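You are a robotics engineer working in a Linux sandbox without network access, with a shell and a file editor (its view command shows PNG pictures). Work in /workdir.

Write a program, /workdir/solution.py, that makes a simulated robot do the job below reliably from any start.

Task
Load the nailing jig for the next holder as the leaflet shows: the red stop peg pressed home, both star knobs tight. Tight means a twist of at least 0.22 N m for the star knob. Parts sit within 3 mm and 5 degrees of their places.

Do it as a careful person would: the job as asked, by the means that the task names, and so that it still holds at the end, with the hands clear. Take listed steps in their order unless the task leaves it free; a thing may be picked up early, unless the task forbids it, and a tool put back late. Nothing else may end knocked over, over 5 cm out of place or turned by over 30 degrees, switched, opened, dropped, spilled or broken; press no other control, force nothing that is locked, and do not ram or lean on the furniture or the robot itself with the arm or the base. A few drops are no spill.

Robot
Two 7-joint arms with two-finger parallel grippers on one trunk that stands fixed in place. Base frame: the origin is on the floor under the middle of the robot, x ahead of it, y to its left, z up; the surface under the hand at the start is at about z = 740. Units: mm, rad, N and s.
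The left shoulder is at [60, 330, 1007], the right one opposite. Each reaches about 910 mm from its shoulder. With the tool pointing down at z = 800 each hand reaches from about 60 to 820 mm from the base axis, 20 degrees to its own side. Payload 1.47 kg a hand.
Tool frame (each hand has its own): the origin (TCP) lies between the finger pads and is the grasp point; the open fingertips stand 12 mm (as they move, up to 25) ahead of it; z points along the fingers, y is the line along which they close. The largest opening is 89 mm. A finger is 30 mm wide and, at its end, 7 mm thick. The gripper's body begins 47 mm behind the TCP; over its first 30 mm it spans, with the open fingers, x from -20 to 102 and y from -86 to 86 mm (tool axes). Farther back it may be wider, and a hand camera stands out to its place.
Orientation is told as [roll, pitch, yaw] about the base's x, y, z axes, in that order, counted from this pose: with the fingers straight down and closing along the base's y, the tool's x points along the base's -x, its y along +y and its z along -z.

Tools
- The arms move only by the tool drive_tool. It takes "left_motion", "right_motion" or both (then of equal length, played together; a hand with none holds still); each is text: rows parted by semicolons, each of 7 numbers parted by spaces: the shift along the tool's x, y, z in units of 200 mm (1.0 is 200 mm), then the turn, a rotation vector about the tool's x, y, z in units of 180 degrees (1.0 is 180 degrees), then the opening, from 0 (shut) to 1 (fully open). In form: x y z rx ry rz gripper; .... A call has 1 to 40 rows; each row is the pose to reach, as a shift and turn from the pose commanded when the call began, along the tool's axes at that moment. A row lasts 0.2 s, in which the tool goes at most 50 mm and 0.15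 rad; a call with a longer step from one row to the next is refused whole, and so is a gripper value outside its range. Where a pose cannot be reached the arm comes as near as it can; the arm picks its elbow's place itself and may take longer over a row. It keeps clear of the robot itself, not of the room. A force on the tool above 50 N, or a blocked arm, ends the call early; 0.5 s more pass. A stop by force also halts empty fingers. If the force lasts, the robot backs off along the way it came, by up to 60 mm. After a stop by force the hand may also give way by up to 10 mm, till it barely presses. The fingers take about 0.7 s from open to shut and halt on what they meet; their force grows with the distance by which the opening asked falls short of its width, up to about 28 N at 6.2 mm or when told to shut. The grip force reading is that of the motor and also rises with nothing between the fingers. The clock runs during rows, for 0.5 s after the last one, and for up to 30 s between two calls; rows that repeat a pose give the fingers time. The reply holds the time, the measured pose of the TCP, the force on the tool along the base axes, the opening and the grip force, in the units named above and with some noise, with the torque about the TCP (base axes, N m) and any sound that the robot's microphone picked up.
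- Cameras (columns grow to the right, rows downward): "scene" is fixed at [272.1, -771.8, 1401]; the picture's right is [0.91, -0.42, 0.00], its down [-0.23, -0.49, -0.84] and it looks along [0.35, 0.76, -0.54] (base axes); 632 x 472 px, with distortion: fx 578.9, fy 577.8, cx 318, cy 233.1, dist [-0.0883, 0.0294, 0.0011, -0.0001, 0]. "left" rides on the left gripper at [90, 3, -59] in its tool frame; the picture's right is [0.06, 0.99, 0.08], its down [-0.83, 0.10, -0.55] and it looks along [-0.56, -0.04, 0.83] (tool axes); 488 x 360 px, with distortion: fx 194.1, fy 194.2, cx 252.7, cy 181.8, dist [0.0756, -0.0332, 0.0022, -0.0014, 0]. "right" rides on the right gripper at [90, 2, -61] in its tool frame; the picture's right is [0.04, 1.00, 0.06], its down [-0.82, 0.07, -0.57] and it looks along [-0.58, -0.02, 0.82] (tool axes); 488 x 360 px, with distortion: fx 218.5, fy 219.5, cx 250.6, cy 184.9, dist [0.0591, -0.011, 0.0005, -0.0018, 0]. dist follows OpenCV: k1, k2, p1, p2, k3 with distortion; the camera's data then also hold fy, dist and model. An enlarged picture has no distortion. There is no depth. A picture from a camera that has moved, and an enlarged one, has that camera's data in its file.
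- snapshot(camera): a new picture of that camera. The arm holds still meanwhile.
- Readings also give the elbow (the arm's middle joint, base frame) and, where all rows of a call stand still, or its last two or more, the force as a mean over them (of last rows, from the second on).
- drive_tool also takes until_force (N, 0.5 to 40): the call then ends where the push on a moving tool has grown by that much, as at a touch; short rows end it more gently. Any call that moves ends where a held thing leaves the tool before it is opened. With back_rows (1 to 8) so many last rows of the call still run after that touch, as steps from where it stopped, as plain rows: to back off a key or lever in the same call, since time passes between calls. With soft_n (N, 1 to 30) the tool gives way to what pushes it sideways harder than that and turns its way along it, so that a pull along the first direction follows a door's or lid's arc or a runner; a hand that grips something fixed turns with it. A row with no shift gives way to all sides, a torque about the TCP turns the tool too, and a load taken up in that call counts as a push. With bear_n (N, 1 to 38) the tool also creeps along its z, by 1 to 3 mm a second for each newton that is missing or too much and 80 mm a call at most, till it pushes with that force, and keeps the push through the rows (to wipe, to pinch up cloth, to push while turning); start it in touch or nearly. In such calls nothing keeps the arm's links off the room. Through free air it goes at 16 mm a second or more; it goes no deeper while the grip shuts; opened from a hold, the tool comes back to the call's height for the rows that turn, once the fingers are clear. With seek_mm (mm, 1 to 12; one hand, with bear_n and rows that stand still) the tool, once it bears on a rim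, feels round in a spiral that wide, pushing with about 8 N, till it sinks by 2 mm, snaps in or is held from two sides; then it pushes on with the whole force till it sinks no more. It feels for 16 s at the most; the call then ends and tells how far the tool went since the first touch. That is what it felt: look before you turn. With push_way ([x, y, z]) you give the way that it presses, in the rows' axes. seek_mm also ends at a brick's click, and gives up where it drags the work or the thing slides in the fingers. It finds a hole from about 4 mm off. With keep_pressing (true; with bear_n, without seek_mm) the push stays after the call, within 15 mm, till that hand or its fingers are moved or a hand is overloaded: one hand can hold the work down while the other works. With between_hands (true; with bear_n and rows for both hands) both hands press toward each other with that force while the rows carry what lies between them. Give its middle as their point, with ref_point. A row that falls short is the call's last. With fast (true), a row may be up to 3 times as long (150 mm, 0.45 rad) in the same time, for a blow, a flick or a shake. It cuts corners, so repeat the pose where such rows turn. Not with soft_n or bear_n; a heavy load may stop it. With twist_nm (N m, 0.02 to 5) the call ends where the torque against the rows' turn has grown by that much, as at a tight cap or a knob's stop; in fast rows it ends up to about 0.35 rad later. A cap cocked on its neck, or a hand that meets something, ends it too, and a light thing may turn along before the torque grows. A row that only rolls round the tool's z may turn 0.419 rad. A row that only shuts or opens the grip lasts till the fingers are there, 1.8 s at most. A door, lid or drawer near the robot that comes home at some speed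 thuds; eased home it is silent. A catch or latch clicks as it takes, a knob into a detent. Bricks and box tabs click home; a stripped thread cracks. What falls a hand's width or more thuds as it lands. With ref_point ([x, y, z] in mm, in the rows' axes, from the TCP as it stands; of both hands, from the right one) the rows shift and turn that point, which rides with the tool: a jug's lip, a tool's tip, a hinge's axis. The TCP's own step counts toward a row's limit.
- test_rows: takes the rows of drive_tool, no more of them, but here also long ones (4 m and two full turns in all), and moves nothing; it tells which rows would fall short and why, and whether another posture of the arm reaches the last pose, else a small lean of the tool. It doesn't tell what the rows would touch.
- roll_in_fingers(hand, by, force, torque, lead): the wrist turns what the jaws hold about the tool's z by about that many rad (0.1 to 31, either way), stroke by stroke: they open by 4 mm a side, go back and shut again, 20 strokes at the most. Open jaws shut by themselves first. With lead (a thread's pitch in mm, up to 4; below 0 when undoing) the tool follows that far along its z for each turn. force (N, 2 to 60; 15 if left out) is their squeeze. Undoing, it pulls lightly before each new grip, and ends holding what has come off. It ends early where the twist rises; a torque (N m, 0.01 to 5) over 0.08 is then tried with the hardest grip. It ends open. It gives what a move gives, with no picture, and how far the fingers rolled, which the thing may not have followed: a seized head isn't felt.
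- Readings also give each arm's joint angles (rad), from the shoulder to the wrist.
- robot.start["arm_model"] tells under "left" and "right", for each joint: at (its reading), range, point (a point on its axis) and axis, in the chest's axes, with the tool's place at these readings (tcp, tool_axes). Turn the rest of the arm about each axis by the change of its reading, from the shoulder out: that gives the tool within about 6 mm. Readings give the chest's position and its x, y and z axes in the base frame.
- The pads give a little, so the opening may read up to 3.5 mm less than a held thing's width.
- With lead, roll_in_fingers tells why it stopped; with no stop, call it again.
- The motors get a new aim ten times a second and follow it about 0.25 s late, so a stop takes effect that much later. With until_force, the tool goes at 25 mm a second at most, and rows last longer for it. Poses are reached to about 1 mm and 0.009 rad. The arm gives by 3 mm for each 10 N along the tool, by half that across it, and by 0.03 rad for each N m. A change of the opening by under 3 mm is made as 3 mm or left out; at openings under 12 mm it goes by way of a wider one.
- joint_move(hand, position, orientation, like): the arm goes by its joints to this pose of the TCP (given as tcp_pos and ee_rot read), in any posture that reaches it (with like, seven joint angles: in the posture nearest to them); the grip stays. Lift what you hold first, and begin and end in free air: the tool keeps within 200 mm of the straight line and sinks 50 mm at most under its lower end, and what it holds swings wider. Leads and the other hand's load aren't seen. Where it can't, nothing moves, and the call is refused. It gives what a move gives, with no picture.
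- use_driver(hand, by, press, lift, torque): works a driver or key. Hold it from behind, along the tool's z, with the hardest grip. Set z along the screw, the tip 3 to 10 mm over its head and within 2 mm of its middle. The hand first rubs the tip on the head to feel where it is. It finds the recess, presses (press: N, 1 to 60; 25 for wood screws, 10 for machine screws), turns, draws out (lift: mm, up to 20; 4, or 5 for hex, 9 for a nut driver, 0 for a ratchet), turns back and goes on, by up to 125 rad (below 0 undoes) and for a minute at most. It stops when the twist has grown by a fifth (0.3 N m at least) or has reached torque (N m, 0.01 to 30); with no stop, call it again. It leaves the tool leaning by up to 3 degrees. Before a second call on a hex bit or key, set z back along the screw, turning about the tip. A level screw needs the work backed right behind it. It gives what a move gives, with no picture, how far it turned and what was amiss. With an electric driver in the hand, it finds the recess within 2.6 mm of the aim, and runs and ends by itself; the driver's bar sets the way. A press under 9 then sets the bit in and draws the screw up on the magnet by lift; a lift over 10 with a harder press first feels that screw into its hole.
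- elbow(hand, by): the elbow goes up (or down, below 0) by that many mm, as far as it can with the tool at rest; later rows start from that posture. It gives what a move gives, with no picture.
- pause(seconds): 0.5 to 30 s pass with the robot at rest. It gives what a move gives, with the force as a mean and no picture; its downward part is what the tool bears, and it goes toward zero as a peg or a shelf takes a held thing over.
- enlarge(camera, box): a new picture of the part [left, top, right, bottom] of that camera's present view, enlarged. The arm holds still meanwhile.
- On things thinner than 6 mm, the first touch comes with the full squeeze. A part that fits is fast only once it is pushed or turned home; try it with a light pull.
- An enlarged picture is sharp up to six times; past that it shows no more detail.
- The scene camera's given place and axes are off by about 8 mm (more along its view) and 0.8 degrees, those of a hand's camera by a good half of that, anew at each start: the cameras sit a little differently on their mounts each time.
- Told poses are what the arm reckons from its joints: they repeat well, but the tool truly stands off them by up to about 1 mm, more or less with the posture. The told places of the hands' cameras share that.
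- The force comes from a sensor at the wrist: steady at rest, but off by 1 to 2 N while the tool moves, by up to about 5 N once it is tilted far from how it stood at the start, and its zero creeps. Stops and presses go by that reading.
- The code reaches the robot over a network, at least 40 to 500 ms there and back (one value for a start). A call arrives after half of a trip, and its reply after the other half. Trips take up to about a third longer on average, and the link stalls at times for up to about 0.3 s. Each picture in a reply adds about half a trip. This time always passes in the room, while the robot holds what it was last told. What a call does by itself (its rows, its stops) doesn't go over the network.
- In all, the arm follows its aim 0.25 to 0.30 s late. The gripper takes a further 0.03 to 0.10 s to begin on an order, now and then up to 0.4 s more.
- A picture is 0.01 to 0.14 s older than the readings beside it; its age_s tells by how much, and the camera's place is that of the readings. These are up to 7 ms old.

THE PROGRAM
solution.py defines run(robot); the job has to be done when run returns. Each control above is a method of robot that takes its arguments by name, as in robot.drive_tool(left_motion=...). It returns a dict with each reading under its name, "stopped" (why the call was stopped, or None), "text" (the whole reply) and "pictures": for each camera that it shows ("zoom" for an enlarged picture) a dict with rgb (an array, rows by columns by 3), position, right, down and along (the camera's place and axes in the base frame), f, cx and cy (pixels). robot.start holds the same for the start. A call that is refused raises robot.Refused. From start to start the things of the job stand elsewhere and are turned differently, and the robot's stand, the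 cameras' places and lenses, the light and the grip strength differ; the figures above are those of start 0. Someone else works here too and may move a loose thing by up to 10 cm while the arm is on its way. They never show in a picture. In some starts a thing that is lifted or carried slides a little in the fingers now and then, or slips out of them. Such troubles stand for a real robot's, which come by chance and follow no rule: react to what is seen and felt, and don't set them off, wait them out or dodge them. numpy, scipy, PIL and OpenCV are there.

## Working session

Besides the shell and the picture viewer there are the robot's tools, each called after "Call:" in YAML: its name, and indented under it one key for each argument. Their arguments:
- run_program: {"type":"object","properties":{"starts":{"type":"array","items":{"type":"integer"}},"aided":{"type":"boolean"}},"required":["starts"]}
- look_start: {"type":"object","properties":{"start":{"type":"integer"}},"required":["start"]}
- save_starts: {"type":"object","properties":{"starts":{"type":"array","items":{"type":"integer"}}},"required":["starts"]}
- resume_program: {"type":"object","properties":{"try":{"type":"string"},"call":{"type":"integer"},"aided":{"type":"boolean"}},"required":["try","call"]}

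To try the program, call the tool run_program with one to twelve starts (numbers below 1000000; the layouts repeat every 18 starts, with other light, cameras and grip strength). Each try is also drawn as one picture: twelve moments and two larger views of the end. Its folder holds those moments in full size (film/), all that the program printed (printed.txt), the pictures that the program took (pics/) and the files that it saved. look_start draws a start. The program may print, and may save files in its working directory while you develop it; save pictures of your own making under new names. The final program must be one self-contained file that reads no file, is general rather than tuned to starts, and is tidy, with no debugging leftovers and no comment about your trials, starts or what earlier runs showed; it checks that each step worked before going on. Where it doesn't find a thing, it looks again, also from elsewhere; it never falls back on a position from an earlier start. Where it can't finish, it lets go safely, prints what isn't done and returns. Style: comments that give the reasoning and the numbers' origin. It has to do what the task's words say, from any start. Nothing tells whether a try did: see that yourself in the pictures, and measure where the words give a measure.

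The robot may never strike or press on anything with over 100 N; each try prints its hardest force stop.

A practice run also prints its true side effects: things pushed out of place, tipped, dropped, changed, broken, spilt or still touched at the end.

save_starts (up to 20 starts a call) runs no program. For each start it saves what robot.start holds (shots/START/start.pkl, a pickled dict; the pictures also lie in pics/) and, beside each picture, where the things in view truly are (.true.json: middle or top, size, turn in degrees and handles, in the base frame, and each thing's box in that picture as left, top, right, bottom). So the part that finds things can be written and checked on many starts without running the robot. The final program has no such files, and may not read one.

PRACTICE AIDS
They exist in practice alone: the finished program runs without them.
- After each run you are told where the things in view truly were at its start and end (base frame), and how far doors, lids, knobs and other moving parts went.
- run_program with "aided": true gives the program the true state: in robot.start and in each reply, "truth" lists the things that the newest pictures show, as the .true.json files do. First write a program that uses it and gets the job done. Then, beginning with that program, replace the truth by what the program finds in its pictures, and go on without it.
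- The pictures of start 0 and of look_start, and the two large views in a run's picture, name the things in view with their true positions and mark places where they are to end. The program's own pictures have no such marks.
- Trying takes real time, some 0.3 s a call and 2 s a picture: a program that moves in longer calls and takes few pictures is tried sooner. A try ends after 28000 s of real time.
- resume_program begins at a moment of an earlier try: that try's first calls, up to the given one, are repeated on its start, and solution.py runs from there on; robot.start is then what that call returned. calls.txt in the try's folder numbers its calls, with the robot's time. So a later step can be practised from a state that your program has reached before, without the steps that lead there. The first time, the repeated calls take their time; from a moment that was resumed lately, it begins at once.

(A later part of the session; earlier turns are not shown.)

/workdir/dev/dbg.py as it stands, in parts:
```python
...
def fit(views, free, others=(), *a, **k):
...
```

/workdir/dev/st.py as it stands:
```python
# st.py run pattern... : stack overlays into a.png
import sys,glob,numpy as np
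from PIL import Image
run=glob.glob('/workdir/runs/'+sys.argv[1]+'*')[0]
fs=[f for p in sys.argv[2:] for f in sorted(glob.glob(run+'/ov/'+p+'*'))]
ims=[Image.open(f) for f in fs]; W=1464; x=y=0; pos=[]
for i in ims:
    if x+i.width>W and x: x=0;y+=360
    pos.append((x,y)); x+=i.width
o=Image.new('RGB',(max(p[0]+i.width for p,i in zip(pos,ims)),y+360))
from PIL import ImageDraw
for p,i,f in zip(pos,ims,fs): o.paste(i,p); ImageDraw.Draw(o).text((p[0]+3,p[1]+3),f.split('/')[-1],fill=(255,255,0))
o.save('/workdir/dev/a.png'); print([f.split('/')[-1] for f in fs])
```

View /workdir/dev/a.png

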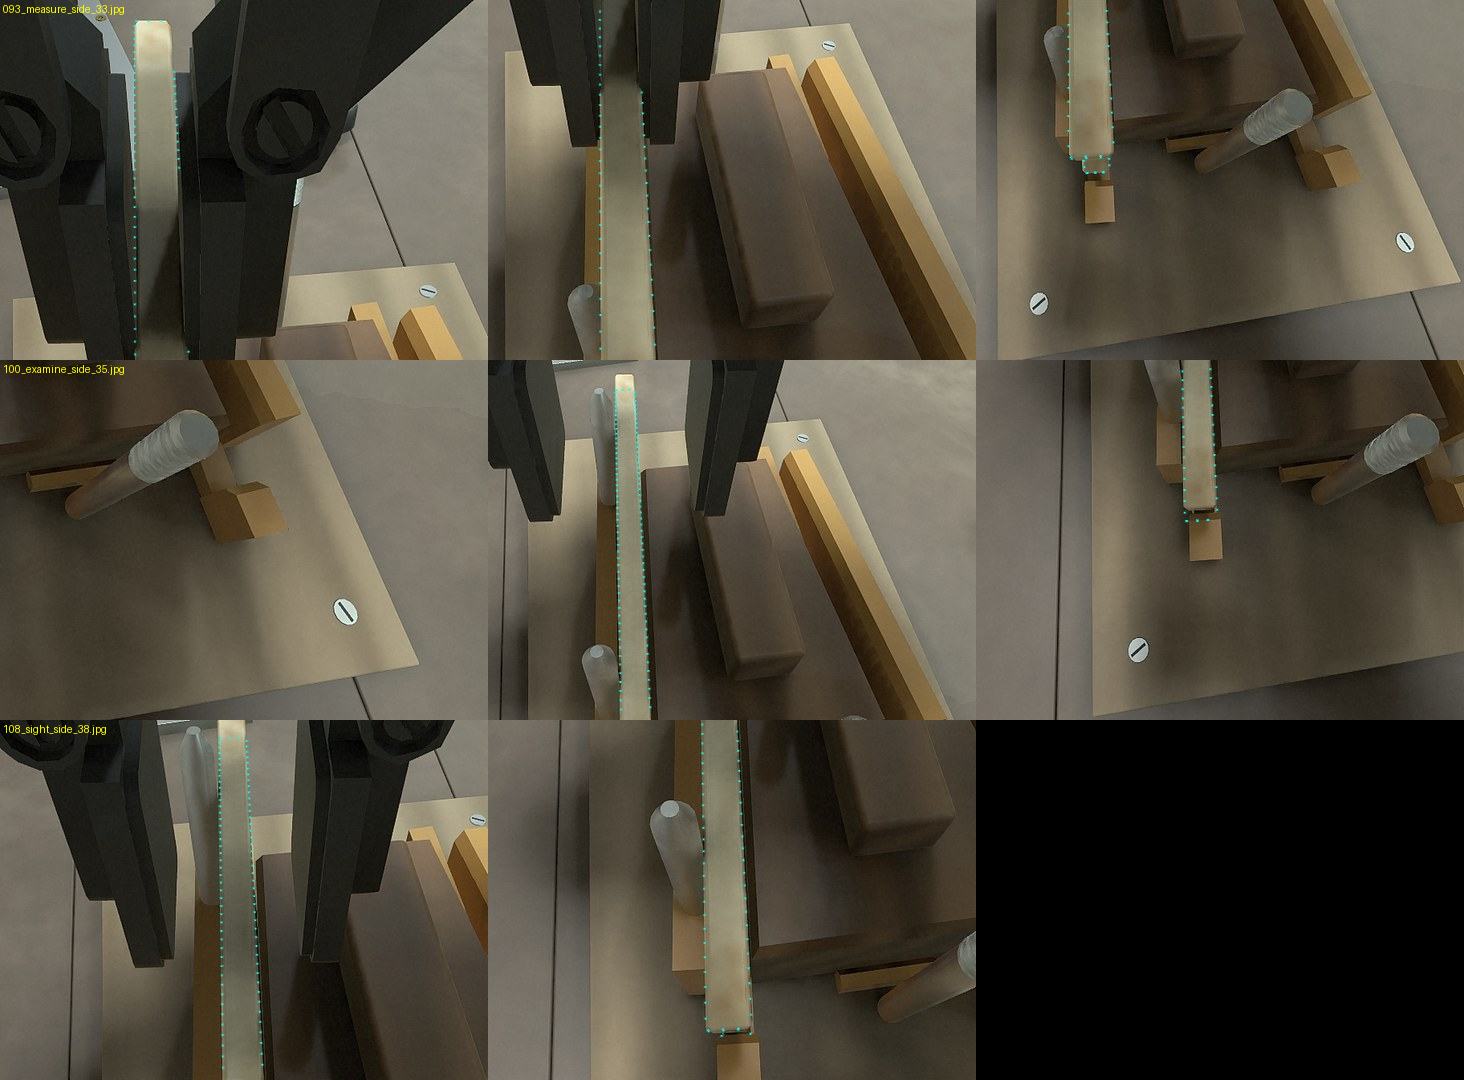

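```bash
cd /workdir/runs; cat > /workdir/dev/lg.sh <<'E'
#!/bin/bash
# lg.sh run from to : compact log between call numbers
awk -v a=$2 -v b=$3 '{ if (match($0,/#[0-9]+/)) n=substr($0,RSTART+1,RLENGTH-1)+0; if (n>=a && n<=b && $0 !~ /SUMMARY/) print }' /workdir/runs/$1*/log.txt | grep -v "^  fit.*${4:-.}" | sed -E 's/drive<//; s/<(load|attempt|<lambda>|_dattempt)//g; s/ov\/[^ ]*//; s/ +/ /g; s/\[ /[/g; s/ \]/]/g; s/\{.until_force.: ([0-9.]+)\}/uf\1/; s/stopped in row ([0-9]+) \((left|right) hand\):/r\1/; s/ M \[[^]]*\]//; s/ gf [0-9.-]+//' | cut -c1-${W:-210}
E
chmod +x /workdir/dev/lg.sh; /workdir/dev/lg.sh 016_start4 104 200; /workdir/dev/lg.sh 016_start4 222 260
```

```text
 #104 t172 l go<hand_over [539.9 35.2 1007.] yaw 90.8 tilt 74.9 F [0.6 -0.5 -1.4] op 7.6 
 see #106 measure side 0.69 at [539.9 -0.9 997.1] yaw -88.0 moved [-0.12 -1.07 0.09] [-0.31 0.24 -0.61] 
 #107 t174 r open_to<hand_over [419.9 -260.5 1060.4] yaw -60.0 tilt 0.1 F [0.1 -0.3 -0.2] op 31.6 
 #108 t178 r swing<hand_over [539.1 -147.1 999.5] yaw 74.4 tilt 88.2 F [-2.6 -1. -0.5] op 31.3 
 #109 t182 r go<hand_over [539. -71.3 997.6] yaw 77.2 tilt 88.2 F [-2.6 -1. -0.8] op 31.3 uf5 
 see #111 sight side 0.77 at [538.9 5.6 1000.] yaw -88.4 moved [1.44 6.96 1.11] [0.2 -0.07 -1.01] 
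 #112 t184 r go<take<hand_over [538.9 -59.8 998.9] yaw 62.7 tilt 89.2 F [-2.7 -1.3 -0.7] op 31.3 uf5 
 #113 t187 r feel<take<hand_over [538.7 -29.8 998.1] yaw 63.7 tilt 89.2 F [-2.8 -1.2 -0.8] op 31.3 uf5 
 #114 t188 r open_to<take<hand_over [538.9 -29.8 998.1] yaw 68.0 tilt 89.2 F [-1.4 -1.5 -0.9] op 7.6 
 #115 t190 l open_to<hand_over [540. 35.3 1007.3] yaw 91.1 tilt 74.9 F [0. -0.6 -1.2] op 21.6 
 #116 t192 l go<hand_over [540. 142. 1035.7] yaw 91.1 tilt 74.9 F [0.3 -0.7 -1.5] op 21.6 
 WAY placing ('right', 'cost 0.6', 'w 7.5 op 31.5', 'tips', array([0.7, -10.7, 0.]), 'tilt 10 yaw -101') cpu 0.1
 #117 t195 l swing<travel<park<visit [420. 260. 1060.7] yaw 60.2 tilt 0.1 F [1.1 0.3 0.2] op 21.6 
 #118 REFUSED joint_move [712.5332099233387, -75.52689345732219, 944.4309219139893] it found no way there; nothing moved
 #119 t197 r swing<swing<travel<visit [585.4 -28.8 942.7] yaw -169.0 tilt 53.0 F [-1.3 -1.2 -1.1] op 7.6 
 #120 t199 r swing<swing<travel<visit [713. -75.9 944.2] yaw -101.1 tilt 10.3 F [0. -0.5 -0.1] op 7.6 
 see #123 measure side 0.79 at [714.1 -72.1 909.6] yaw -101.4 moved [0. -0.62 0.29] [-0.32 0.21 0.66] 
 #124 t204 r go<lower [712.3 -75.1 872.4] yaw -100.5 tilt 9.4 F [-0.2 -0.2 -0.1] op 7.6 uf5 
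 see #127 measure side 0.76 at [713.4 -71.6 838.] yaw -100.9 moved [-0.24 -0.23 -0.09] [0.03 0.06 0.43] 
 #128 t206 r go<lower [711.4 -75.8 872.8] yaw -100.6 tilt 9.1 F [-0.3 -0.4 -0.2] op 7.6 
 #129 t213 r feel<lower [711.7 -75. 834.] yaw -100.6 tilt 8.7 F [-1. -0.3 3.8] op 7.6 uf5 
 #130 t214 r open_to<release [712. -74.5 831.7] yaw -100.7 tilt 9.2 F [0. -0.1 0.6] op 31.6 
 #131 t216 r go<release [710.3 -81.2 871.6] yaw -100.7 tilt 9.2 F [-0.2 -0.3 -0.1] op 31.6 
 see #134 examine side 0.73 at [712.4 -78.2 794.1] yaw -100.8 moved [5.88 5.85 1.07] [0.74 -0.13 -0.52] 
 EXAMINE far side slat 0.73 [6.32 -6.41 -0.69] 1.2
seating the far side slat: it lies 9.0 mm and 1.2 degrees off its seat
 #135 t219 r go<recover [709.4 -89.2 920.7] yaw -100.7 tilt 9.2 F [-0.4 -0.1 -0.4] op 31.6 
== step 2 seating the far side slat call 135 cpu 45
 WAY picking ('right', 'cost 0.2', 'w 7.5 op 23.5', 'tips', array([0.4, -5.7, 0.]), 'tilt 1 yaw -101') cpu 0.2
 #136 t221 r open_to<pick [709.4 -89.1 920.6] yaw -100.7 tilt 9.2 F [-0.4 -0.3 -0.1] op 23.5 
 #137 t222 r swing<travel<pick [712.1 -76.7 897.4] yaw -100.8 tilt 1.3 F [0. -0.3 -0.4] op 23.5 
 see #139 sight side 0.86 at [713.2 -77.4 795.5] yaw -101.0 moved [-0.72 -1.51 0.59] [1.91 0.21 0.51] 
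 #140 t225 r go<pick [710.4 -76.6 861.1] yaw -100.8 tilt 2.5 F [-0.3 -0.2 0.1] op 23.5 uf5 
 see #142 sight side 0.71 at [713.4 -84. 793.6] yaw -101.0 moved [6.27 2.43 1.42] [1.51 -0.01 0.22] 
 #143 t226 r go<take<pick [709.2 -83.3 853.7] yaw -100.7 tilt 4.2 F [-0.1 -0.2 0.3] op 23.5 uf5 
 #144 t229 r feel<take<pick [711.1 -83.4 824.2] yaw -100.7 tilt 4.2 F [-0.3 0. 0.] op 23.5 uf5 
 #145 t231 r open_to<take<pick [708.5 -82.9 823.5] yaw -100.6 tilt 3.5 F [-5.2 -0.7 1.3] op 7.6 
 #146 t233 r go<pick [708.9 -82.4 860.6] yaw -100.6 tilt 3.5 F [-3.6 0.5 -1.7] op 7.6 
 WAY placing ('right', 'cost 0.0', 'w 7.6 op 31.6', 'tips', array([0.3, -5.4, -0.2]), 'tilt 1 yaw -101') cpu 0.1
 #147 t234 r go<travel<visit [710.3 -83.2 943.] yaw -100.8 tilt 4.1 F [-0.3 -0.4 -0.5] op 7.6 
 #148 t236 r swing<travel<visit [705.4 -74.2 939.2] yaw -100.8 tilt 0.4 F [0.4 -0.4 -0.4] op 7.6 
 see #151 measure side 0.68 at [707.5 -64.5 916.] yaw -100.8 moved [-9.48 -7.53 0.14] [-0.78 -0.14 0.34] 
 #152 t238 r go<lower [710.9 -80.8 917.] yaw -100.8 tilt 0.2 F [-0.3 -0.2 -0.7] op 7.6 uf5 
 #153 t242 r go<lower [710.6 -81.5 861.6] yaw -101.0 tilt 0.6 F [0. 0.1 -0.3] op 7.6 uf5 
 see #156 measure side 0.70 at [713.4 -70. 837.9] yaw -101.1 moved [-2.05 0.29 -0.06] [-0.13 0.03 -0.01] 
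 #157 t244 r go<lower [710.1 -82.8 861.6] yaw -101.0 tilt 0.4 F [0.2 0. -0.5] op 7.6 
 #158 t250 r feel<lower [710. -83.3 823.6] yaw -101.0 tilt 0.4 F [-0.6 -0.9 1.4] op 7.6 uf5 r28 TOUCH
 #159 t252 r open_to<release [712.1 -83.4 825.1] yaw -101.0 tilt 0.5 F [3. -0.6 1.] op 31.3 
 #160 t254 r go<release [710.1 -82.6 863.7] yaw -101.0 tilt 0.4 F [-0.1 -0.2 -0.3] op 31.6 
 see #163 examine side 0.68 at [713.3 -72. 795.2] yaw -101.1 moved [-0.15 4.69 0.64] [0.4 -0.03 -0.27] 
 EXAMINE far side slat 0.68 [0.02 -4.88 -0.55] 0.3
seating the far side slat: it lies 4.9 mm and 0.3 degrees off its seat
 #164 t257 r go<recover [709.7 -82.9 913.2] yaw -101.0 tilt 0.4 F [-0.1 -0.2 -0.5] op 31.6 
== step 2 seating the far side slat call 164 cpu 46
 WAY picking ('right', 'cost 0.1', 'w 7.5 op 23.5', 'tips', array([0.4, -5.7, 0.]), 'tilt 0 yaw 79') cpu 0.1
 #165 t258 r open_to<pick [709.5 -82.5 913.3] yaw -101.0 tilt 0.4 F [-0.1 -0.4 -0.6] op 23.5 
 #166 t262 r swing<travel<pick [713.7 -71.8 897.4] yaw 79.2 tilt 0.5 F [0.1 -0.7 -0.6] op 23.5 
 see #168 sight side 0.50 at [711.9 -70.2 794.9] yaw -101.1 moved [-1.47 0.38 -1.75] [0.3 -0.01 -0.37] 
 #169 t265 r go<pick [711.2 -69.3 860.3] yaw 78.8 tilt 0.5 F [-0.2 -0.3 -0.2] op 23.5 uf5 
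 see #171 sight side 0.56 at [712.7 -70.3 795.9] yaw -101.1 moved [0.02 -0.97 0.81] [0.23 -0.02 0.08] 
 #172 t267 r go<take<pick [712.3 -69.7 856.6] yaw 78.8 tilt 1.0 F [0. -0.3 0.3] op 23.5 uf5 
 #173 t270 r feel<take<pick [712.4 -70.1 826.7] yaw 78.8 tilt 1.0 F [0.2 -0.4 0.2] op 23.5 uf5 
 #174 t271 r open_to<take<pick [712.3 -70.2 826.2] yaw 79.3 tilt 1.0 F [0.2 -0.5 -0.3] op 7.6 
 #175 t273 r go<pick [712.6 -70.3 866.1] yaw 79.3 tilt 1.0 F [0.2 -0.4 -0.8] op 7.6 
 WAY placing ('right', 'cost 0.0', 'w 7.6 op 31.6', 'tips', array([0.6, -5.6, 0.]), 'tilt 0 yaw 79') cpu 0.0
 #176 t275 r go<travel<visit [708.4 -72.2 939.9] yaw 79.2 tilt 0.9 F [0.2 -0.6 -0.8] op 7.6 
 see #179 measure side 0.62 at [708. -72.6 911.6] yaw -100.9 moved [0.63 -2.01 -0.6] [0.54 -0.25 -0.73] 
 #180 t277 r go<lower [713.3 -72. 921.3] yaw 78.8 tilt 0.9 F [-0.3 -0.5 -1.] op 7.6 uf5 
 #181 t280 r go<lower [713.1 -71.9 866.3] yaw 78.8 tilt 0.9 F [0. -0.5 -0.4] op 7.6 uf5 
 see #184 measure side 0.54 at [712.4 -71.6 838.] yaw -101.3 moved [-0.07 -0.01 0.1] [0.07 0.11 0.09] 
 #185 t282 r go<lower [713.8 -71.2 867.7] yaw 78.9 tilt 0.9 F [-1. -0.1 -0.7] op 7.6 
 #186 t288 r feel<lower [713.8 -71.2 827.5] yaw 78.9 tilt 0.7 F [0.6 -0.3 1.8] op 7.6 uf5 
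 #187 t290 r open_to<release [714.1 -72. 826.4] yaw 79.0 tilt 0.7 F [2.4 -2.1 0.1] op 31.3 
 #188 t292 r go<release [714.1 -72. 866.3] yaw 78.9 tilt 0.7 F [0.3 -0.4 -0.5] op 31.6 
 see #191 examine side 0.59 at [712.3 -71.4 798.6] yaw -101.0 moved [0.43 0.65 -0.56] [0.59 -0.21 -0.45] 
 EXAMINE far side slat 0.59 [0.11 -2.27 0.01] 1.0
== step 3 seating the near side slat call 191 cpu 48
 WAY picking ('left', 'cost 0.6', 'w 7.5 op 17.5', 'tips', array([0.7, 10.7, 0.]), 'tilt 3 yaw -96') cpu 0.2
 #192 t294 r go<travel<park [714.4 -72. 896.9] yaw 78.9 tilt 0.7 F [0.1 -0.5 -0.4] op 31.6 
 #193 t300 r swing<travel<park<pick [419.3 -259.7 1060.] yaw -59.9 tilt 0.2 F [0.2 -0.5 -0.3] op 31.6 
 #194 t301 l open_to<pick [420.2 259.9 1060.4] yaw 60.2 tilt 0.1 F [0.5 0.2 -0.3] op 17.6 
 #195 t306 l swing<travel<pick [675.1 186.9 898.4] yaw -95.9 tilt 2.7 F [-0.2 0.5 -0.7] op 17.6 
 see #197 sight side 0.88 at [672.5 184.4 771.4] yaw -95.8 moved [1.76 -0.07 2.05] [-0.14 0.02 -0.18] 
 #198 t309 l go<pick [673.4 185.7 841.5] yaw -96.0 tilt 2.7 F [0.8 0.2 -0.1] op 17.6 uf5 
 see #200 sight side 0.75 at [672.6 186. 774.7] yaw -95.8 moved [-1.89 3.15 0.04] [0.07 -0.01 -0.03] 
 #222 t349 l go<travel<pick [638.6 -50.9 899.] yaw -91.6 tilt 10.7 F [0.1 0.6 -0.8] op 31.6 
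 #223 t350 l swing<travel<pick [626.8 162.9 899.6] yaw -95.7 tilt 10.3 F [0.9 0.6 -0.1] op 31.6 
 see #225 sight face 0.83 at [628.4 191.4 785.3] yaw 84.2 moved [-0.41 0.45 -1.56] [-0.16 0.08 -0.12] 
 #226 t353 l go<pick [624.9 162.3 866.4] yaw -95.7 tilt 10.4 F [0.6 0.4 -0.2] op 31.6 uf5 
 see #228 sight face 0.88 at [628.1 188.1 783.2] yaw 84.2 moved [-3.12 -2.4 0.05] [0.08 0.06 -0.14] 
 #229 t354 l go<take<pick [625.3 159.8 859.8] yaw -95.7 tilt 10.4 F [0.7 0.5 -0.1] op 31.6 uf5 
 #230 t357 l feel<take<pick [625.9 166.1 830.5] yaw -95.7 tilt 10.4 F [0.4 0.3 -0.1] op 31.6 uf5 
 #231 t359 l open_to<take<pick [626.1 166. 830.7] yaw -95.7 tilt 10.4 F [0.6 0.2 -0.3] op 7.6 
 #232 t360 l go<pick [625.6 165.4 870.5] yaw -95.7 tilt 10.4 F [0.2 0.4 -0.7] op 7.6 
 WAY placing None cpu 0.0
 see #234 measure face 0.72 at [628. 187.7 824.] yaw 84.2 moved [0.16 1.03 0.02] [0.01 -0.05 0.11] 
 WAY passing ('right', 'cost 2.2', 'w 81.8 op 88.8', 'tips', array([22. , 0. , -2.2]), 'tilt 34 yaw -8') cpu 3.8
 #235 t366 l go<travel<visit [625.3 165.7 961.2] yaw -95.7 tilt 10.3 F [0.2 0.5 -0.7] op 7.6 
 #236 t368 l go<travel<visit [625.8 165.7 1041.3] yaw -95.7 tilt 10.4 F [0.5 0.6 -1.1] op 7.6 
 #237 t372 l swing<travel<visit<hand_over [526.3 42.9 1008.2] yaw 179.8 tilt 60.1 F [0. -0.1 -1.6] op 7.6 
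 #238 t374 l go<hand_over [526.2 43.1 927.8] yaw 179.8 tilt 60.0 F [0. -0.5 -1.5] op 7.6 
 see #240 measure face 0.77 at [535.2 -2.6 901.6] yaw -16.7 moved [-3.58 -3.89 0.11] [0.05 -0.11 -3.45] 
 #241 t376 r open_to<hand_over [420.3 -260.5 1059.5] yaw -60.0 tilt 0.2 F [0.4 -0.6 -0.4] op 88.8 
 #242 t378 r swing<hand_over [576.2 -74.7 998.8] yaw -11.7 tilt 34.3 F [-0.7 -1.1 -0.9] op 88.8 
 #243 t382 r go<hand_over [563.6 -34.3 936.6] yaw -11.7 tilt 34.3 F [-0.5 -1.3 -0.9] op 88.8 uf5 
 see #245 sight face 0.26 at [542.8 4.7 899.5] yaw -14.0 moved [5.47 7.35 -5.5] [1.97 1.51 2.27] 
seating the face slat: the other hand missed it
 #246 t384 r go<recover [572.4 -62. 978.5] yaw -11.8 tilt 34.2 F [-0.9 -1.2 -0.7] op 88.8 
== step 4 seating the face slat call 246 cpu 62
 WAY placing None cpu 0.0
 see #248 measure face 0.80 at [535.5 -0.4 903.1] yaw -16.7 moved [-0.69 2.23 0.06] [0.04 0.08 -0.01] 
 WAY passing ('right', 'cost 2.2', 'w 81.8 op 88.8', 'tips', array([22. , 0. , -2.2]), 'tilt 30 yaw -16') cpu 4.0
 #249 t391 r swing<travel<park<visit [419.7 -259.7 1060.1] yaw -60.2 tilt 0.1 F [0. -0.9 -0.2] op 88.8 
 #250 t392 l swing<travel<visit<hand_over [530.4 44.3 930.3] yaw 179.9 tilt 60.0 F [0. -0.2 -1.5] op 7.6 
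 #251 t392 l go<hand_over [530.3 44. 930.5] yaw 179.8 tilt 60.0 F [0. -0.2 -1.5] op 7.6 
 see #253 measure face 0.79 at [539.4 0.8 905.9] yaw -16.9 moved [-0.17 0.57 0.02] [0.02 0.04 -0.31] 
 #254 t394 r open_to<hand_over [420. -259.9 1060.3] yaw -60.2 tilt 0.1 F [0.3 -0.7 -0.4] op 88.8 
 #255 t396 r swing<hand_over [559.8 -66.6 1008.6] yaw -17.0 tilt 30.2 F [-0.6 -1.1 -0.7] op 88.8 
 #256 t400 r go<hand_over [559.4 -29.4 943.] yaw -17.0 tilt 30.2 F [-1.2 -1.1 -0.6] op 88.8 uf5 
 see #258 sight face 0.16 at [547.1 1.7 903.9] yaw -15.9 moved [7.29 2.3 -2.19] [-0.09 -0.17 1.26] 
seating the face slat: the other hand missed it
 #259 t402 r go<recover [559.5 -54.8 986.4] yaw -17.1 tilt 30.1 F [-1. -0.9 -0.7] op 88.8 
== step 4 seating the face slat call 259 cpu 67
 WAY placing None cpu 0.0
```

```bash
cd /workdir/dev; ./lg.sh 016_start4 30 104 | grep -v "^ #" ; python st.py 016_start4 134_examine_side 191_examine_side 245_sight 240_measure
```

```text
 see #31 sight knob 0.58 at [514. -136.2 737.2] yaw -0.9 moved [0.51 0.59 -0.05] [-0.02 0.03 -1.28] 
 see #32 sight knob 0.59 at [492. -38.2 737.4] yaw 36.0 moved [0.95 0.18 0.11] [0.02 -0.21 -0.03] 
 see #36 sight rack 0.54 at [674.8 186.1 735.9] yaw -95.8 moved [-0.9 0.19 -1.29] [-0.19 -0.01 0.16] 
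 see #38 find_racked face 0.86 at [630. 191.6 784.8] yaw 84.1 moved [0.95 -0.22 0.14] [0.11 -0.08 -0.06] 
 see #38 find_racked side 0.94 at [674.7 185.9 771.6] yaw -95.8 moved [0.22 0.06 -0.1] [-0.58 -0.06 -0.05] 
 see #38 find_racked side 0.79 at [719.6 182.3 771.8] yaw 84.1 moved [0.76 0.04 0.02] [0.29 -0.06 0.05] 
 see #40 sight peg 0.69 at [532.3 120.8 758.4] yaw 0.3 moved [0.45 1.01 -0.4] [0.29 -0.16 0.17] 
 see #42 sight block 0.35 at [424.7 249.8 735.6] yaw 83.6 moved [1.65 5.5 -1.67] [0.01 -0.01 -0.02] 
 see #43 sight block 0.68 at [532.2 121.2 737.2] yaw 55.7 moved [0.91 -6.98 -0.09] [0. -0.12 -0.1] 
== step 1 seating the core call 43 cpu 8
 WAY picking ('right', 'cost 0.7', 'w 21.4 op 45.4', 'tips', array([0. , 0. , 43.4]), 'tilt 0 yaw -135') cpu 0.1
 see #48 sight core 0.65 at [517.1 -301.7 737.8] yaw -135.0 moved [-0.37 -0.11 1.05] [-0.44 0.36 -0.01] 
 see #51 sight core 0.06 at [516.2 -308.5 736.] yaw -131.9 moved [5.42 4.18 -1.71] [-0.11 -0.02 3.09] 
seating the core: it is no longer where it was
== step 1 seating the core call 52 cpu 8
 see #56 sight core 0.66 at [534.4 -359.2 737.2] yaw -132.4 moved [-0.93 -0.54 0.28] [0.18 -0.26 0.31] 
 WAY picking ('right', 'cost 1.2', 'w 21.4 op 45.4', 'tips', array([0. , 0. , 43.4]), 'tilt 0 yaw -132') cpu 0.2
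 see #60 sight core 0.59 at [534.1 -359.2 737.4] yaw -132.4 moved [0.19 -0.22 0.16] [0.01 0.24 -0.03] 
 see #63 sight core 0.72 at [534.2 -359.3 737.9] yaw -132.5 moved [-0.01 0.09 0.47] [-0.17 0.14 -0.12] 
 WAY placing ('right', 'cost 0.0', 'w 21.9 op 45.9', 'tips', array([0.2, 0. , 43.1]), 'tilt 0 yaw -96') cpu 0.1
 see #72 measure core 0.68 at [676.1 -67.2 872.3] yaw -96.6 moved [0.7 0.49 0.27] [0.2 -0.02 -0.3] 
 see #76 measure core 0.66 at [676.3 -67.1 797.1] yaw -96.7 moved [-0.1 0.02 -0.14] [0.16 0.16 0.01] 
 see #83 examine core 0.52 at [676.1 -66.4 755.9] yaw -96.2 moved [-0.97 0.21 -0.25] [0.41 0.29 -0.03] 
 EXAMINE core 0.52 [-1.1 0.11 0.61] 0.7
== step 2 seating the far side slat call 83 cpu 11
 WAY picking ('left', 'cost 1.2', 'w 7.5 op 31.5', 'tips', array([1. , 15.7, 0.]), 'tilt 7 yaw -96') cpu 27.0
 see #89 sight side 0.86 at [717.1 179.5 772.1] yaw 84.2 moved [-3.11 0.12 -2.13] [0.05 0.04 -0.18] 
 see #92 sight side 0.79 at [717.2 179.8 768.9] yaw 84.1 moved [0.57 -3.1 0.03] [-0.03 -0.09 -0.01] 
 WAY placing None cpu 0.0
 see #98 measure side 0.73 at [717.2 180.4 813.2] yaw 84.1 moved [0.24 3.8 -0.09] [-0.11 -0.01 0.3] 
 WAY passing ('right', 'cost 0.6', 'w 7.5 op 31.5', 'tips', array([0.7, -10.7, 0.]), 'tilt 88 yaw 90') cpu 4.0
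['134_examine_side_42.jpg', '191_examine_side_58.jpg', '245_sight_face_72.jpg', '240_measure_face_71.jpg']
```

View /workdir/dev/a.png

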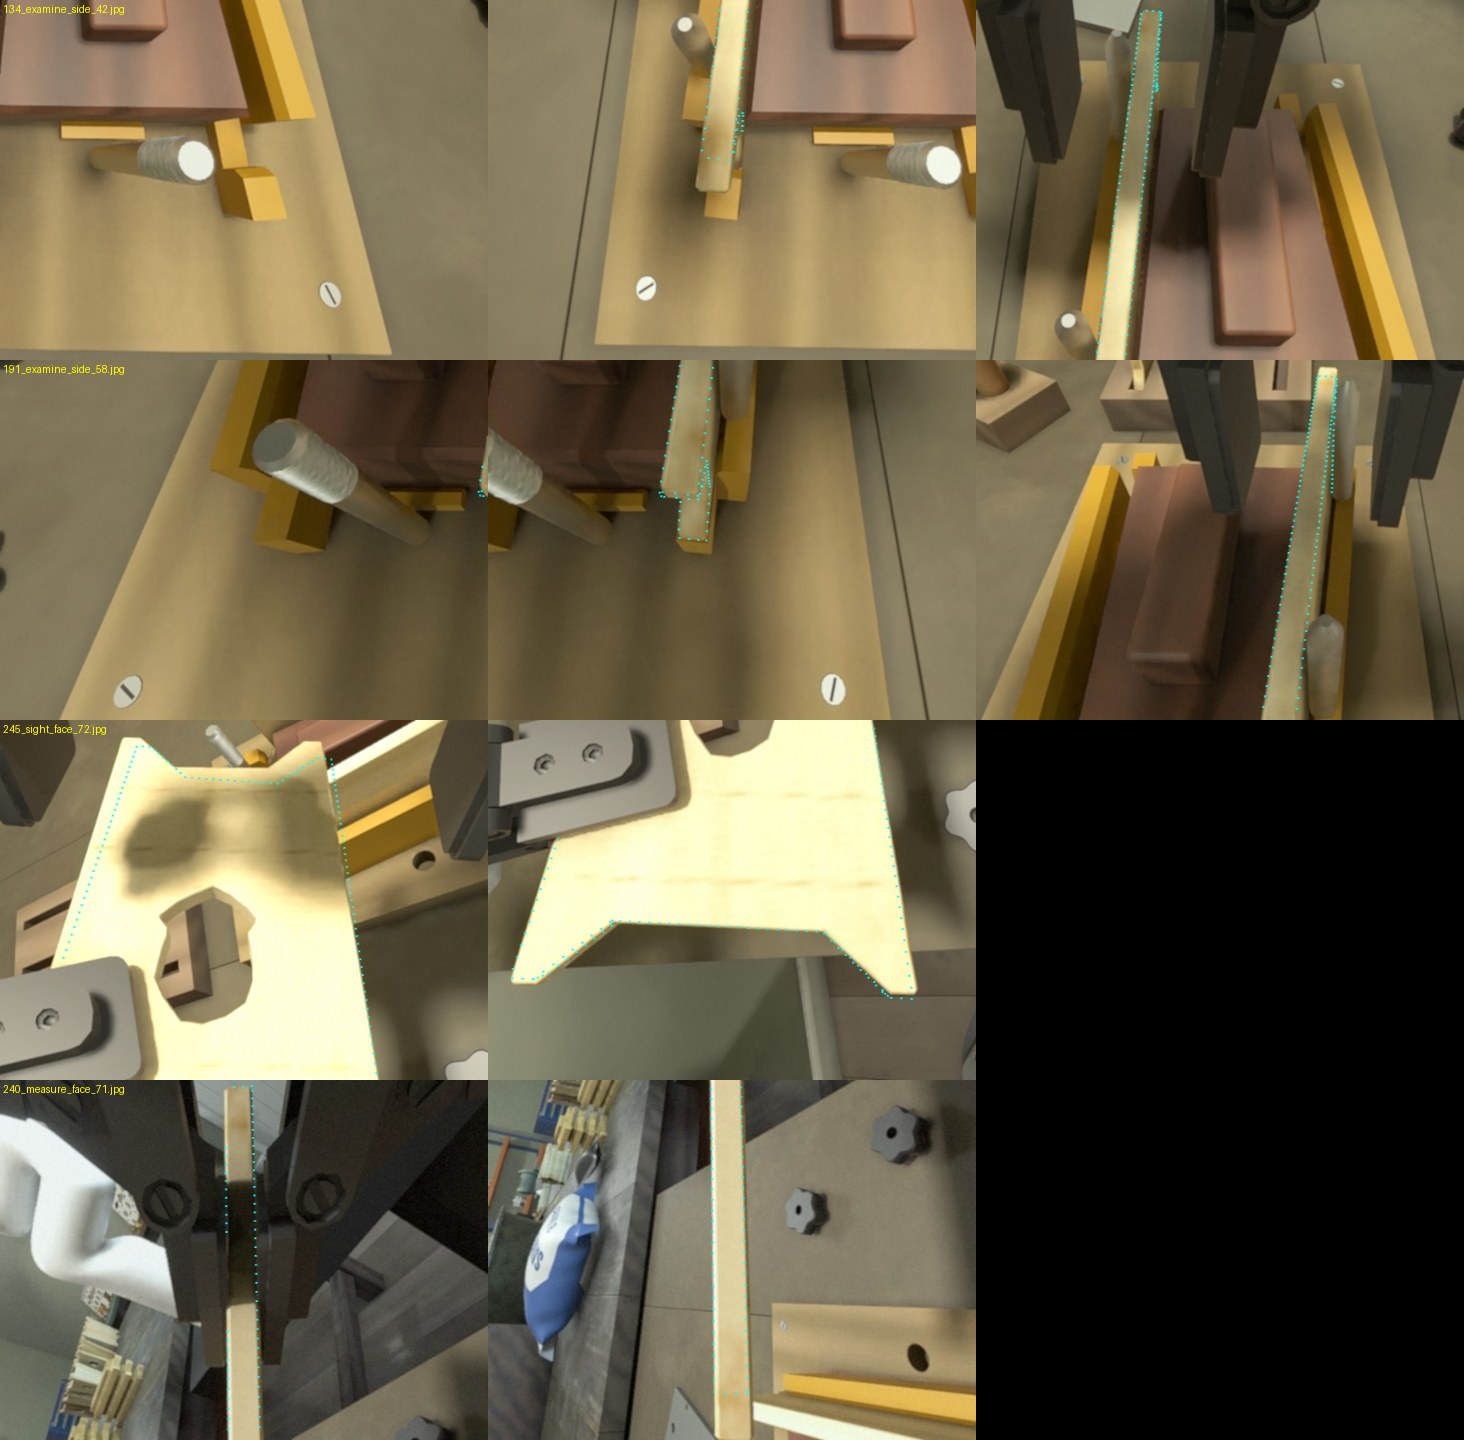

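```bash
cd /workdir/dev; grep -n "== step" ../runs/016_start6/log.txt | tail -8; W=330 ./lg.sh 016_start6 212 312 | grep -v "swing<\|go<travel\|WAY\|see .*\(sight\|measure\)\|<pick"
```

```text
143:== step 4 seating the face slat call 144 cpu 15
196:== step 5 seating the stop peg call 196 cpu 35
223:== step 6 pressing the peg home call 222 cpu 39
248:== step 7 seating the nail guide call 245 cpu 40
278:== step 8 seating the left knob call 273 cpu 42
307:== step 9 tightening the left knob call 300 cpu 43
322:== step 10 seating the right knob call 313 cpu 44
351:== step 11 tightening the right knob call 339 cpu 45
 #215 t314 l go<lower [610.1 35.3 846.7] yaw 2.3 tilt 10.1 F [-0.3 -0.2 0.1] op 36.3 uf8 
 #219 t316 l go<lower [610.1 35.3 846.9] yaw 2.3 tilt 10.1 F [-0.1 -0.2 -0.1] op 36.3 
 #220 t319 l feel<lower [611. 36.8 834.3] yaw 2.4 tilt 10.5 F [1.9 0.3 -0.4] op 36.3 uf8 r14 TOUCH
 #221 t320 l open_to<release [610.2 35.9 834.4] yaw 2.4 tilt 10.2 F [0. 0.2 0.4] op 61.1 
 #222 t323 l go<release [603.3 36. 873.6] yaw 2.4 tilt 10.2 F [-0.2 0. 0.1] op 61.1 
== step 6 pressing the peg home call 222 cpu 39
 #225 t331 l open_to<press [615.7 37.6 887.1] yaw -73.1 tilt 0.3 F [-0.4 0.2 0.6] op 0.0 
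 #226 t333 l go<press [615. 37. 866.8] yaw -73.1 tilt 0.3 F [-0.4 0.2 0.5] op 0.0 uf3 
 #227 t335 l feel<press [615.2 37.3 858.2] yaw -73.1 tilt 0.3 F [-0.4 -0.1 0.6] op 0.0 uf3 r8 TOUCH
 #228 t336 l rest_force<press [615.2 37.2 858.2] yaw -73.1 tilt 0.3 F [-0.5 0.1 0.4] op 0.0 
 #229 t338 l press [615.8 36.8 858.2] yaw -73.1 tilt 0.4 F [-0.4 0. 4.4] op 0.0 
 #230 t339 l press [617.4 37.6 858.1] yaw -73.0 tilt 0.3 F [-0.9 1.3 7.7] op 0.0 
 #231 t340 l press [617.6 37.5 857.5] yaw -73.0 tilt 0.3 F [-2.1 1.8 11.5] op 0.0 
 #232 t342 l press [617.5 37.8 853.8] yaw -73.0 tilt 0.4 F [-1. 1.9 11.9] op 0.0 heard: snap
 #233 t343 l press [617.3 38.3 852.9] yaw -73.0 tilt 0.4 F [-1.6 1.9 15.3] op 0.0 
 #234 t344 l press [617.5 38.1 852.9] yaw -73.0 tilt 0.4 F [-3.8 2.7 20.6] op 0.0 
 #235 t345 l press [617.6 38.1 852.9] yaw -73.0 tilt 0.5 F [-4.4 3.2 24.4] op 0.0 
 #236 t347 l press [617.5 38.1 852.9] yaw -73.0 tilt 0.7 F [-5.4 3.7 29.5] op 0.0 
 #237 t348 l press [617.5 38.2 852.9] yaw -73.0 tilt 1.0 F [-5.7 4. 33.] op 0.0 
 #238 t349 l press [617.3 38.4 852.9] yaw -73.0 tilt 1.2 F [-5.2 3.7 37.2] op 0.0 
 #239 t350 l press [617.2 38.6 852.9] yaw -73.0 tilt 1.5 F [-5.3 3.8 40.7] op 0.0 
 #240 t353 l go<press [615.9 36.8 858.3] yaw -73.1 tilt 0.3 F [-0.3 -0.1 0.3] op 0.0 
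 #241 t354 l go<press [615. 37.6 902.6] yaw -73.1 tilt 0.3 F [0. 0.2 0.3] op 0.0 
 #242 t355 l open_to<press [615. 37.6 902.1] yaw -73.1 tilt 0.3 F [0. 0. 0.4] op 60.1 
 see #245 examine peg 0.65 at [614.6 36.6 748.6] yaw -87.9 moved [0.68 -0.63 -0.46] [0.42 -0.2 0.21] 
 EXAMINE stop peg 0.65 [0.05 0.13 -0.15] 0.5
== step 7 seating the nail guide call 245 cpu 40
 #263 t385 r go<lower [673.2 34.6 879.8] yaw -87.9 tilt 9.8 F [0.3 -0.5 -2.5] op 17.1 uf6 
 #267 t387 r go<lower [673.7 34.7 880.3] yaw -87.9 tilt 9.9 F [0.2 -0.4 -2.4] op 17.1 
 #268 t391 r feel<lower [674.2 34.5 862.4] yaw -87.9 tilt 9.9 F [-0.8 -1. 3.4] op 17.1 uf6 
 #269 t393 r open_to<release [674. 34.5 862.4] yaw -87.9 tilt 9.9 F [0.5 -0.3 -0.2] op 41.5 
 #270 t395 r go<release [674.1 28.3 899.2] yaw -87.9 tilt 9.9 F [0.6 -0.3 -0.2] op 41.5 
 see #273 examine guide 0.79 at [673.9 38.6 825.8] yaw -88.0 moved [-0.19 -0.11 -0.26] [-0.08 -0.01 -0.04] 
 EXAMINE nail guide 0.79 [-0.78 0.11 0.34] 0.1
== step 8 seating the left knob call 273 cpu 42
 #290 t425 l go<lower [671.7 111.3 872.1] yaw -88.4 tilt 0.6 F [0.3 -0.1 0.2] op 33.5 uf4 
 #294 t427 l go<lower [671.4 111.4 871.9] yaw -88.4 tilt 0.6 F [0. 0. 0.2] op 33.5 
 #295 t428 l feel<lower [670.5 112. 866.6] yaw -88.3 tilt 0.7 F [-0.4 0. 0.4] op 33.5 uf4 r5 TOUCH
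 #296 t436 l engage<lower [666.2 107.6 865.3] yaw 0.2 tilt 0.6 F [-5.8 2.9 5.2] op 33.5 {'bear_n': 5} 
 #297 t439 l feel<engage<lower [666.2 107.6 865.3] yaw 0.2 tilt 0.6 F [-1.8 2.4 -3.4] op 33.5 uf9 r10 TOUCH
 #298 t440 l go<engage<lower [666.2 107.6 865.3] yaw 0.2 tilt 0.6 F [-5.3 3.9 -2.5] op 33.5 
 #299 t442 l open_to<release [666.2 107.6 865.4] yaw 0.1 tilt 0.6 F [-0.4 -0.6 0.3] op 57.4 
 #300 t444 l go<release [666.4 107.1 905.9] yaw 0.2 tilt 0.6 F [-0.3 -0.2 0.1] op 57.4 
== step 9 tightening the left knob call 300 cpu 43
 #302 t451 l open_to<tighten [671.1 107.1 902.5] yaw -59.8 tilt 0.3 F [-0.1 -0.2 0.6] op 47.1 
 #303 t453 l go<tighten [670.7 107. 885.7] yaw -59.8 tilt 0.3 F [0.2 -0.4 0.2] op 47.1 uf4 
 #304 t456 l feel<tighten [670.2 106.9 865.] yaw -59.8 tilt 0.2 F [0.1 0.1 0.5] op 47.1 uf4 
 #305 t522 l tighten [670.6 107.5 862.3] yaw -10.3 tilt 0.9 F [0. 0.2 0.] op 50.5 {'by': 25.0, 'torque': 0.32, 'lead': np.float64(1.4152548314025695)} fingers rolled: 21.118 | strokes: 7
 #306 t591 l tighten [670.8 107.2 859.4] yaw 117.2 tilt 0.6 F [-0.4 0. -0.2] op 49.6 {'by': 25.0, 'torque': 0.32, 'lead': np.float64(1.4152548314025695)} fingers rolled: 14.364 | strokes: 7 | stopped: the twist at the wrist rose to the torque asked for
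 #307 t592 l open_to<tighten [670.8 107.2 859.4] yaw 117.2 tilt 0.6 F [-2. 0. 0.6] op 32.5 
 #308 t594 l tighten [670.8 107.2 859.4] yaw 116.9 tilt 0.7 F [-1.9 0.2 0.5] op 32.5 {'twist_nm': 0.26} r4 the torque grew by the amount asked; the commanded pose is now the measured one
 #309 t595 l open_to<tighten [670.8 107.2 859.4] yaw 116.9 tilt 0.7 F [-0.4 0. -0.2] op 47.7 
 #310 t597 l go<tighten [670.9 107.4 899.8] yaw 116.9 tilt 0.6 F [-0.1 0.2 0.1] op 47.7 
```

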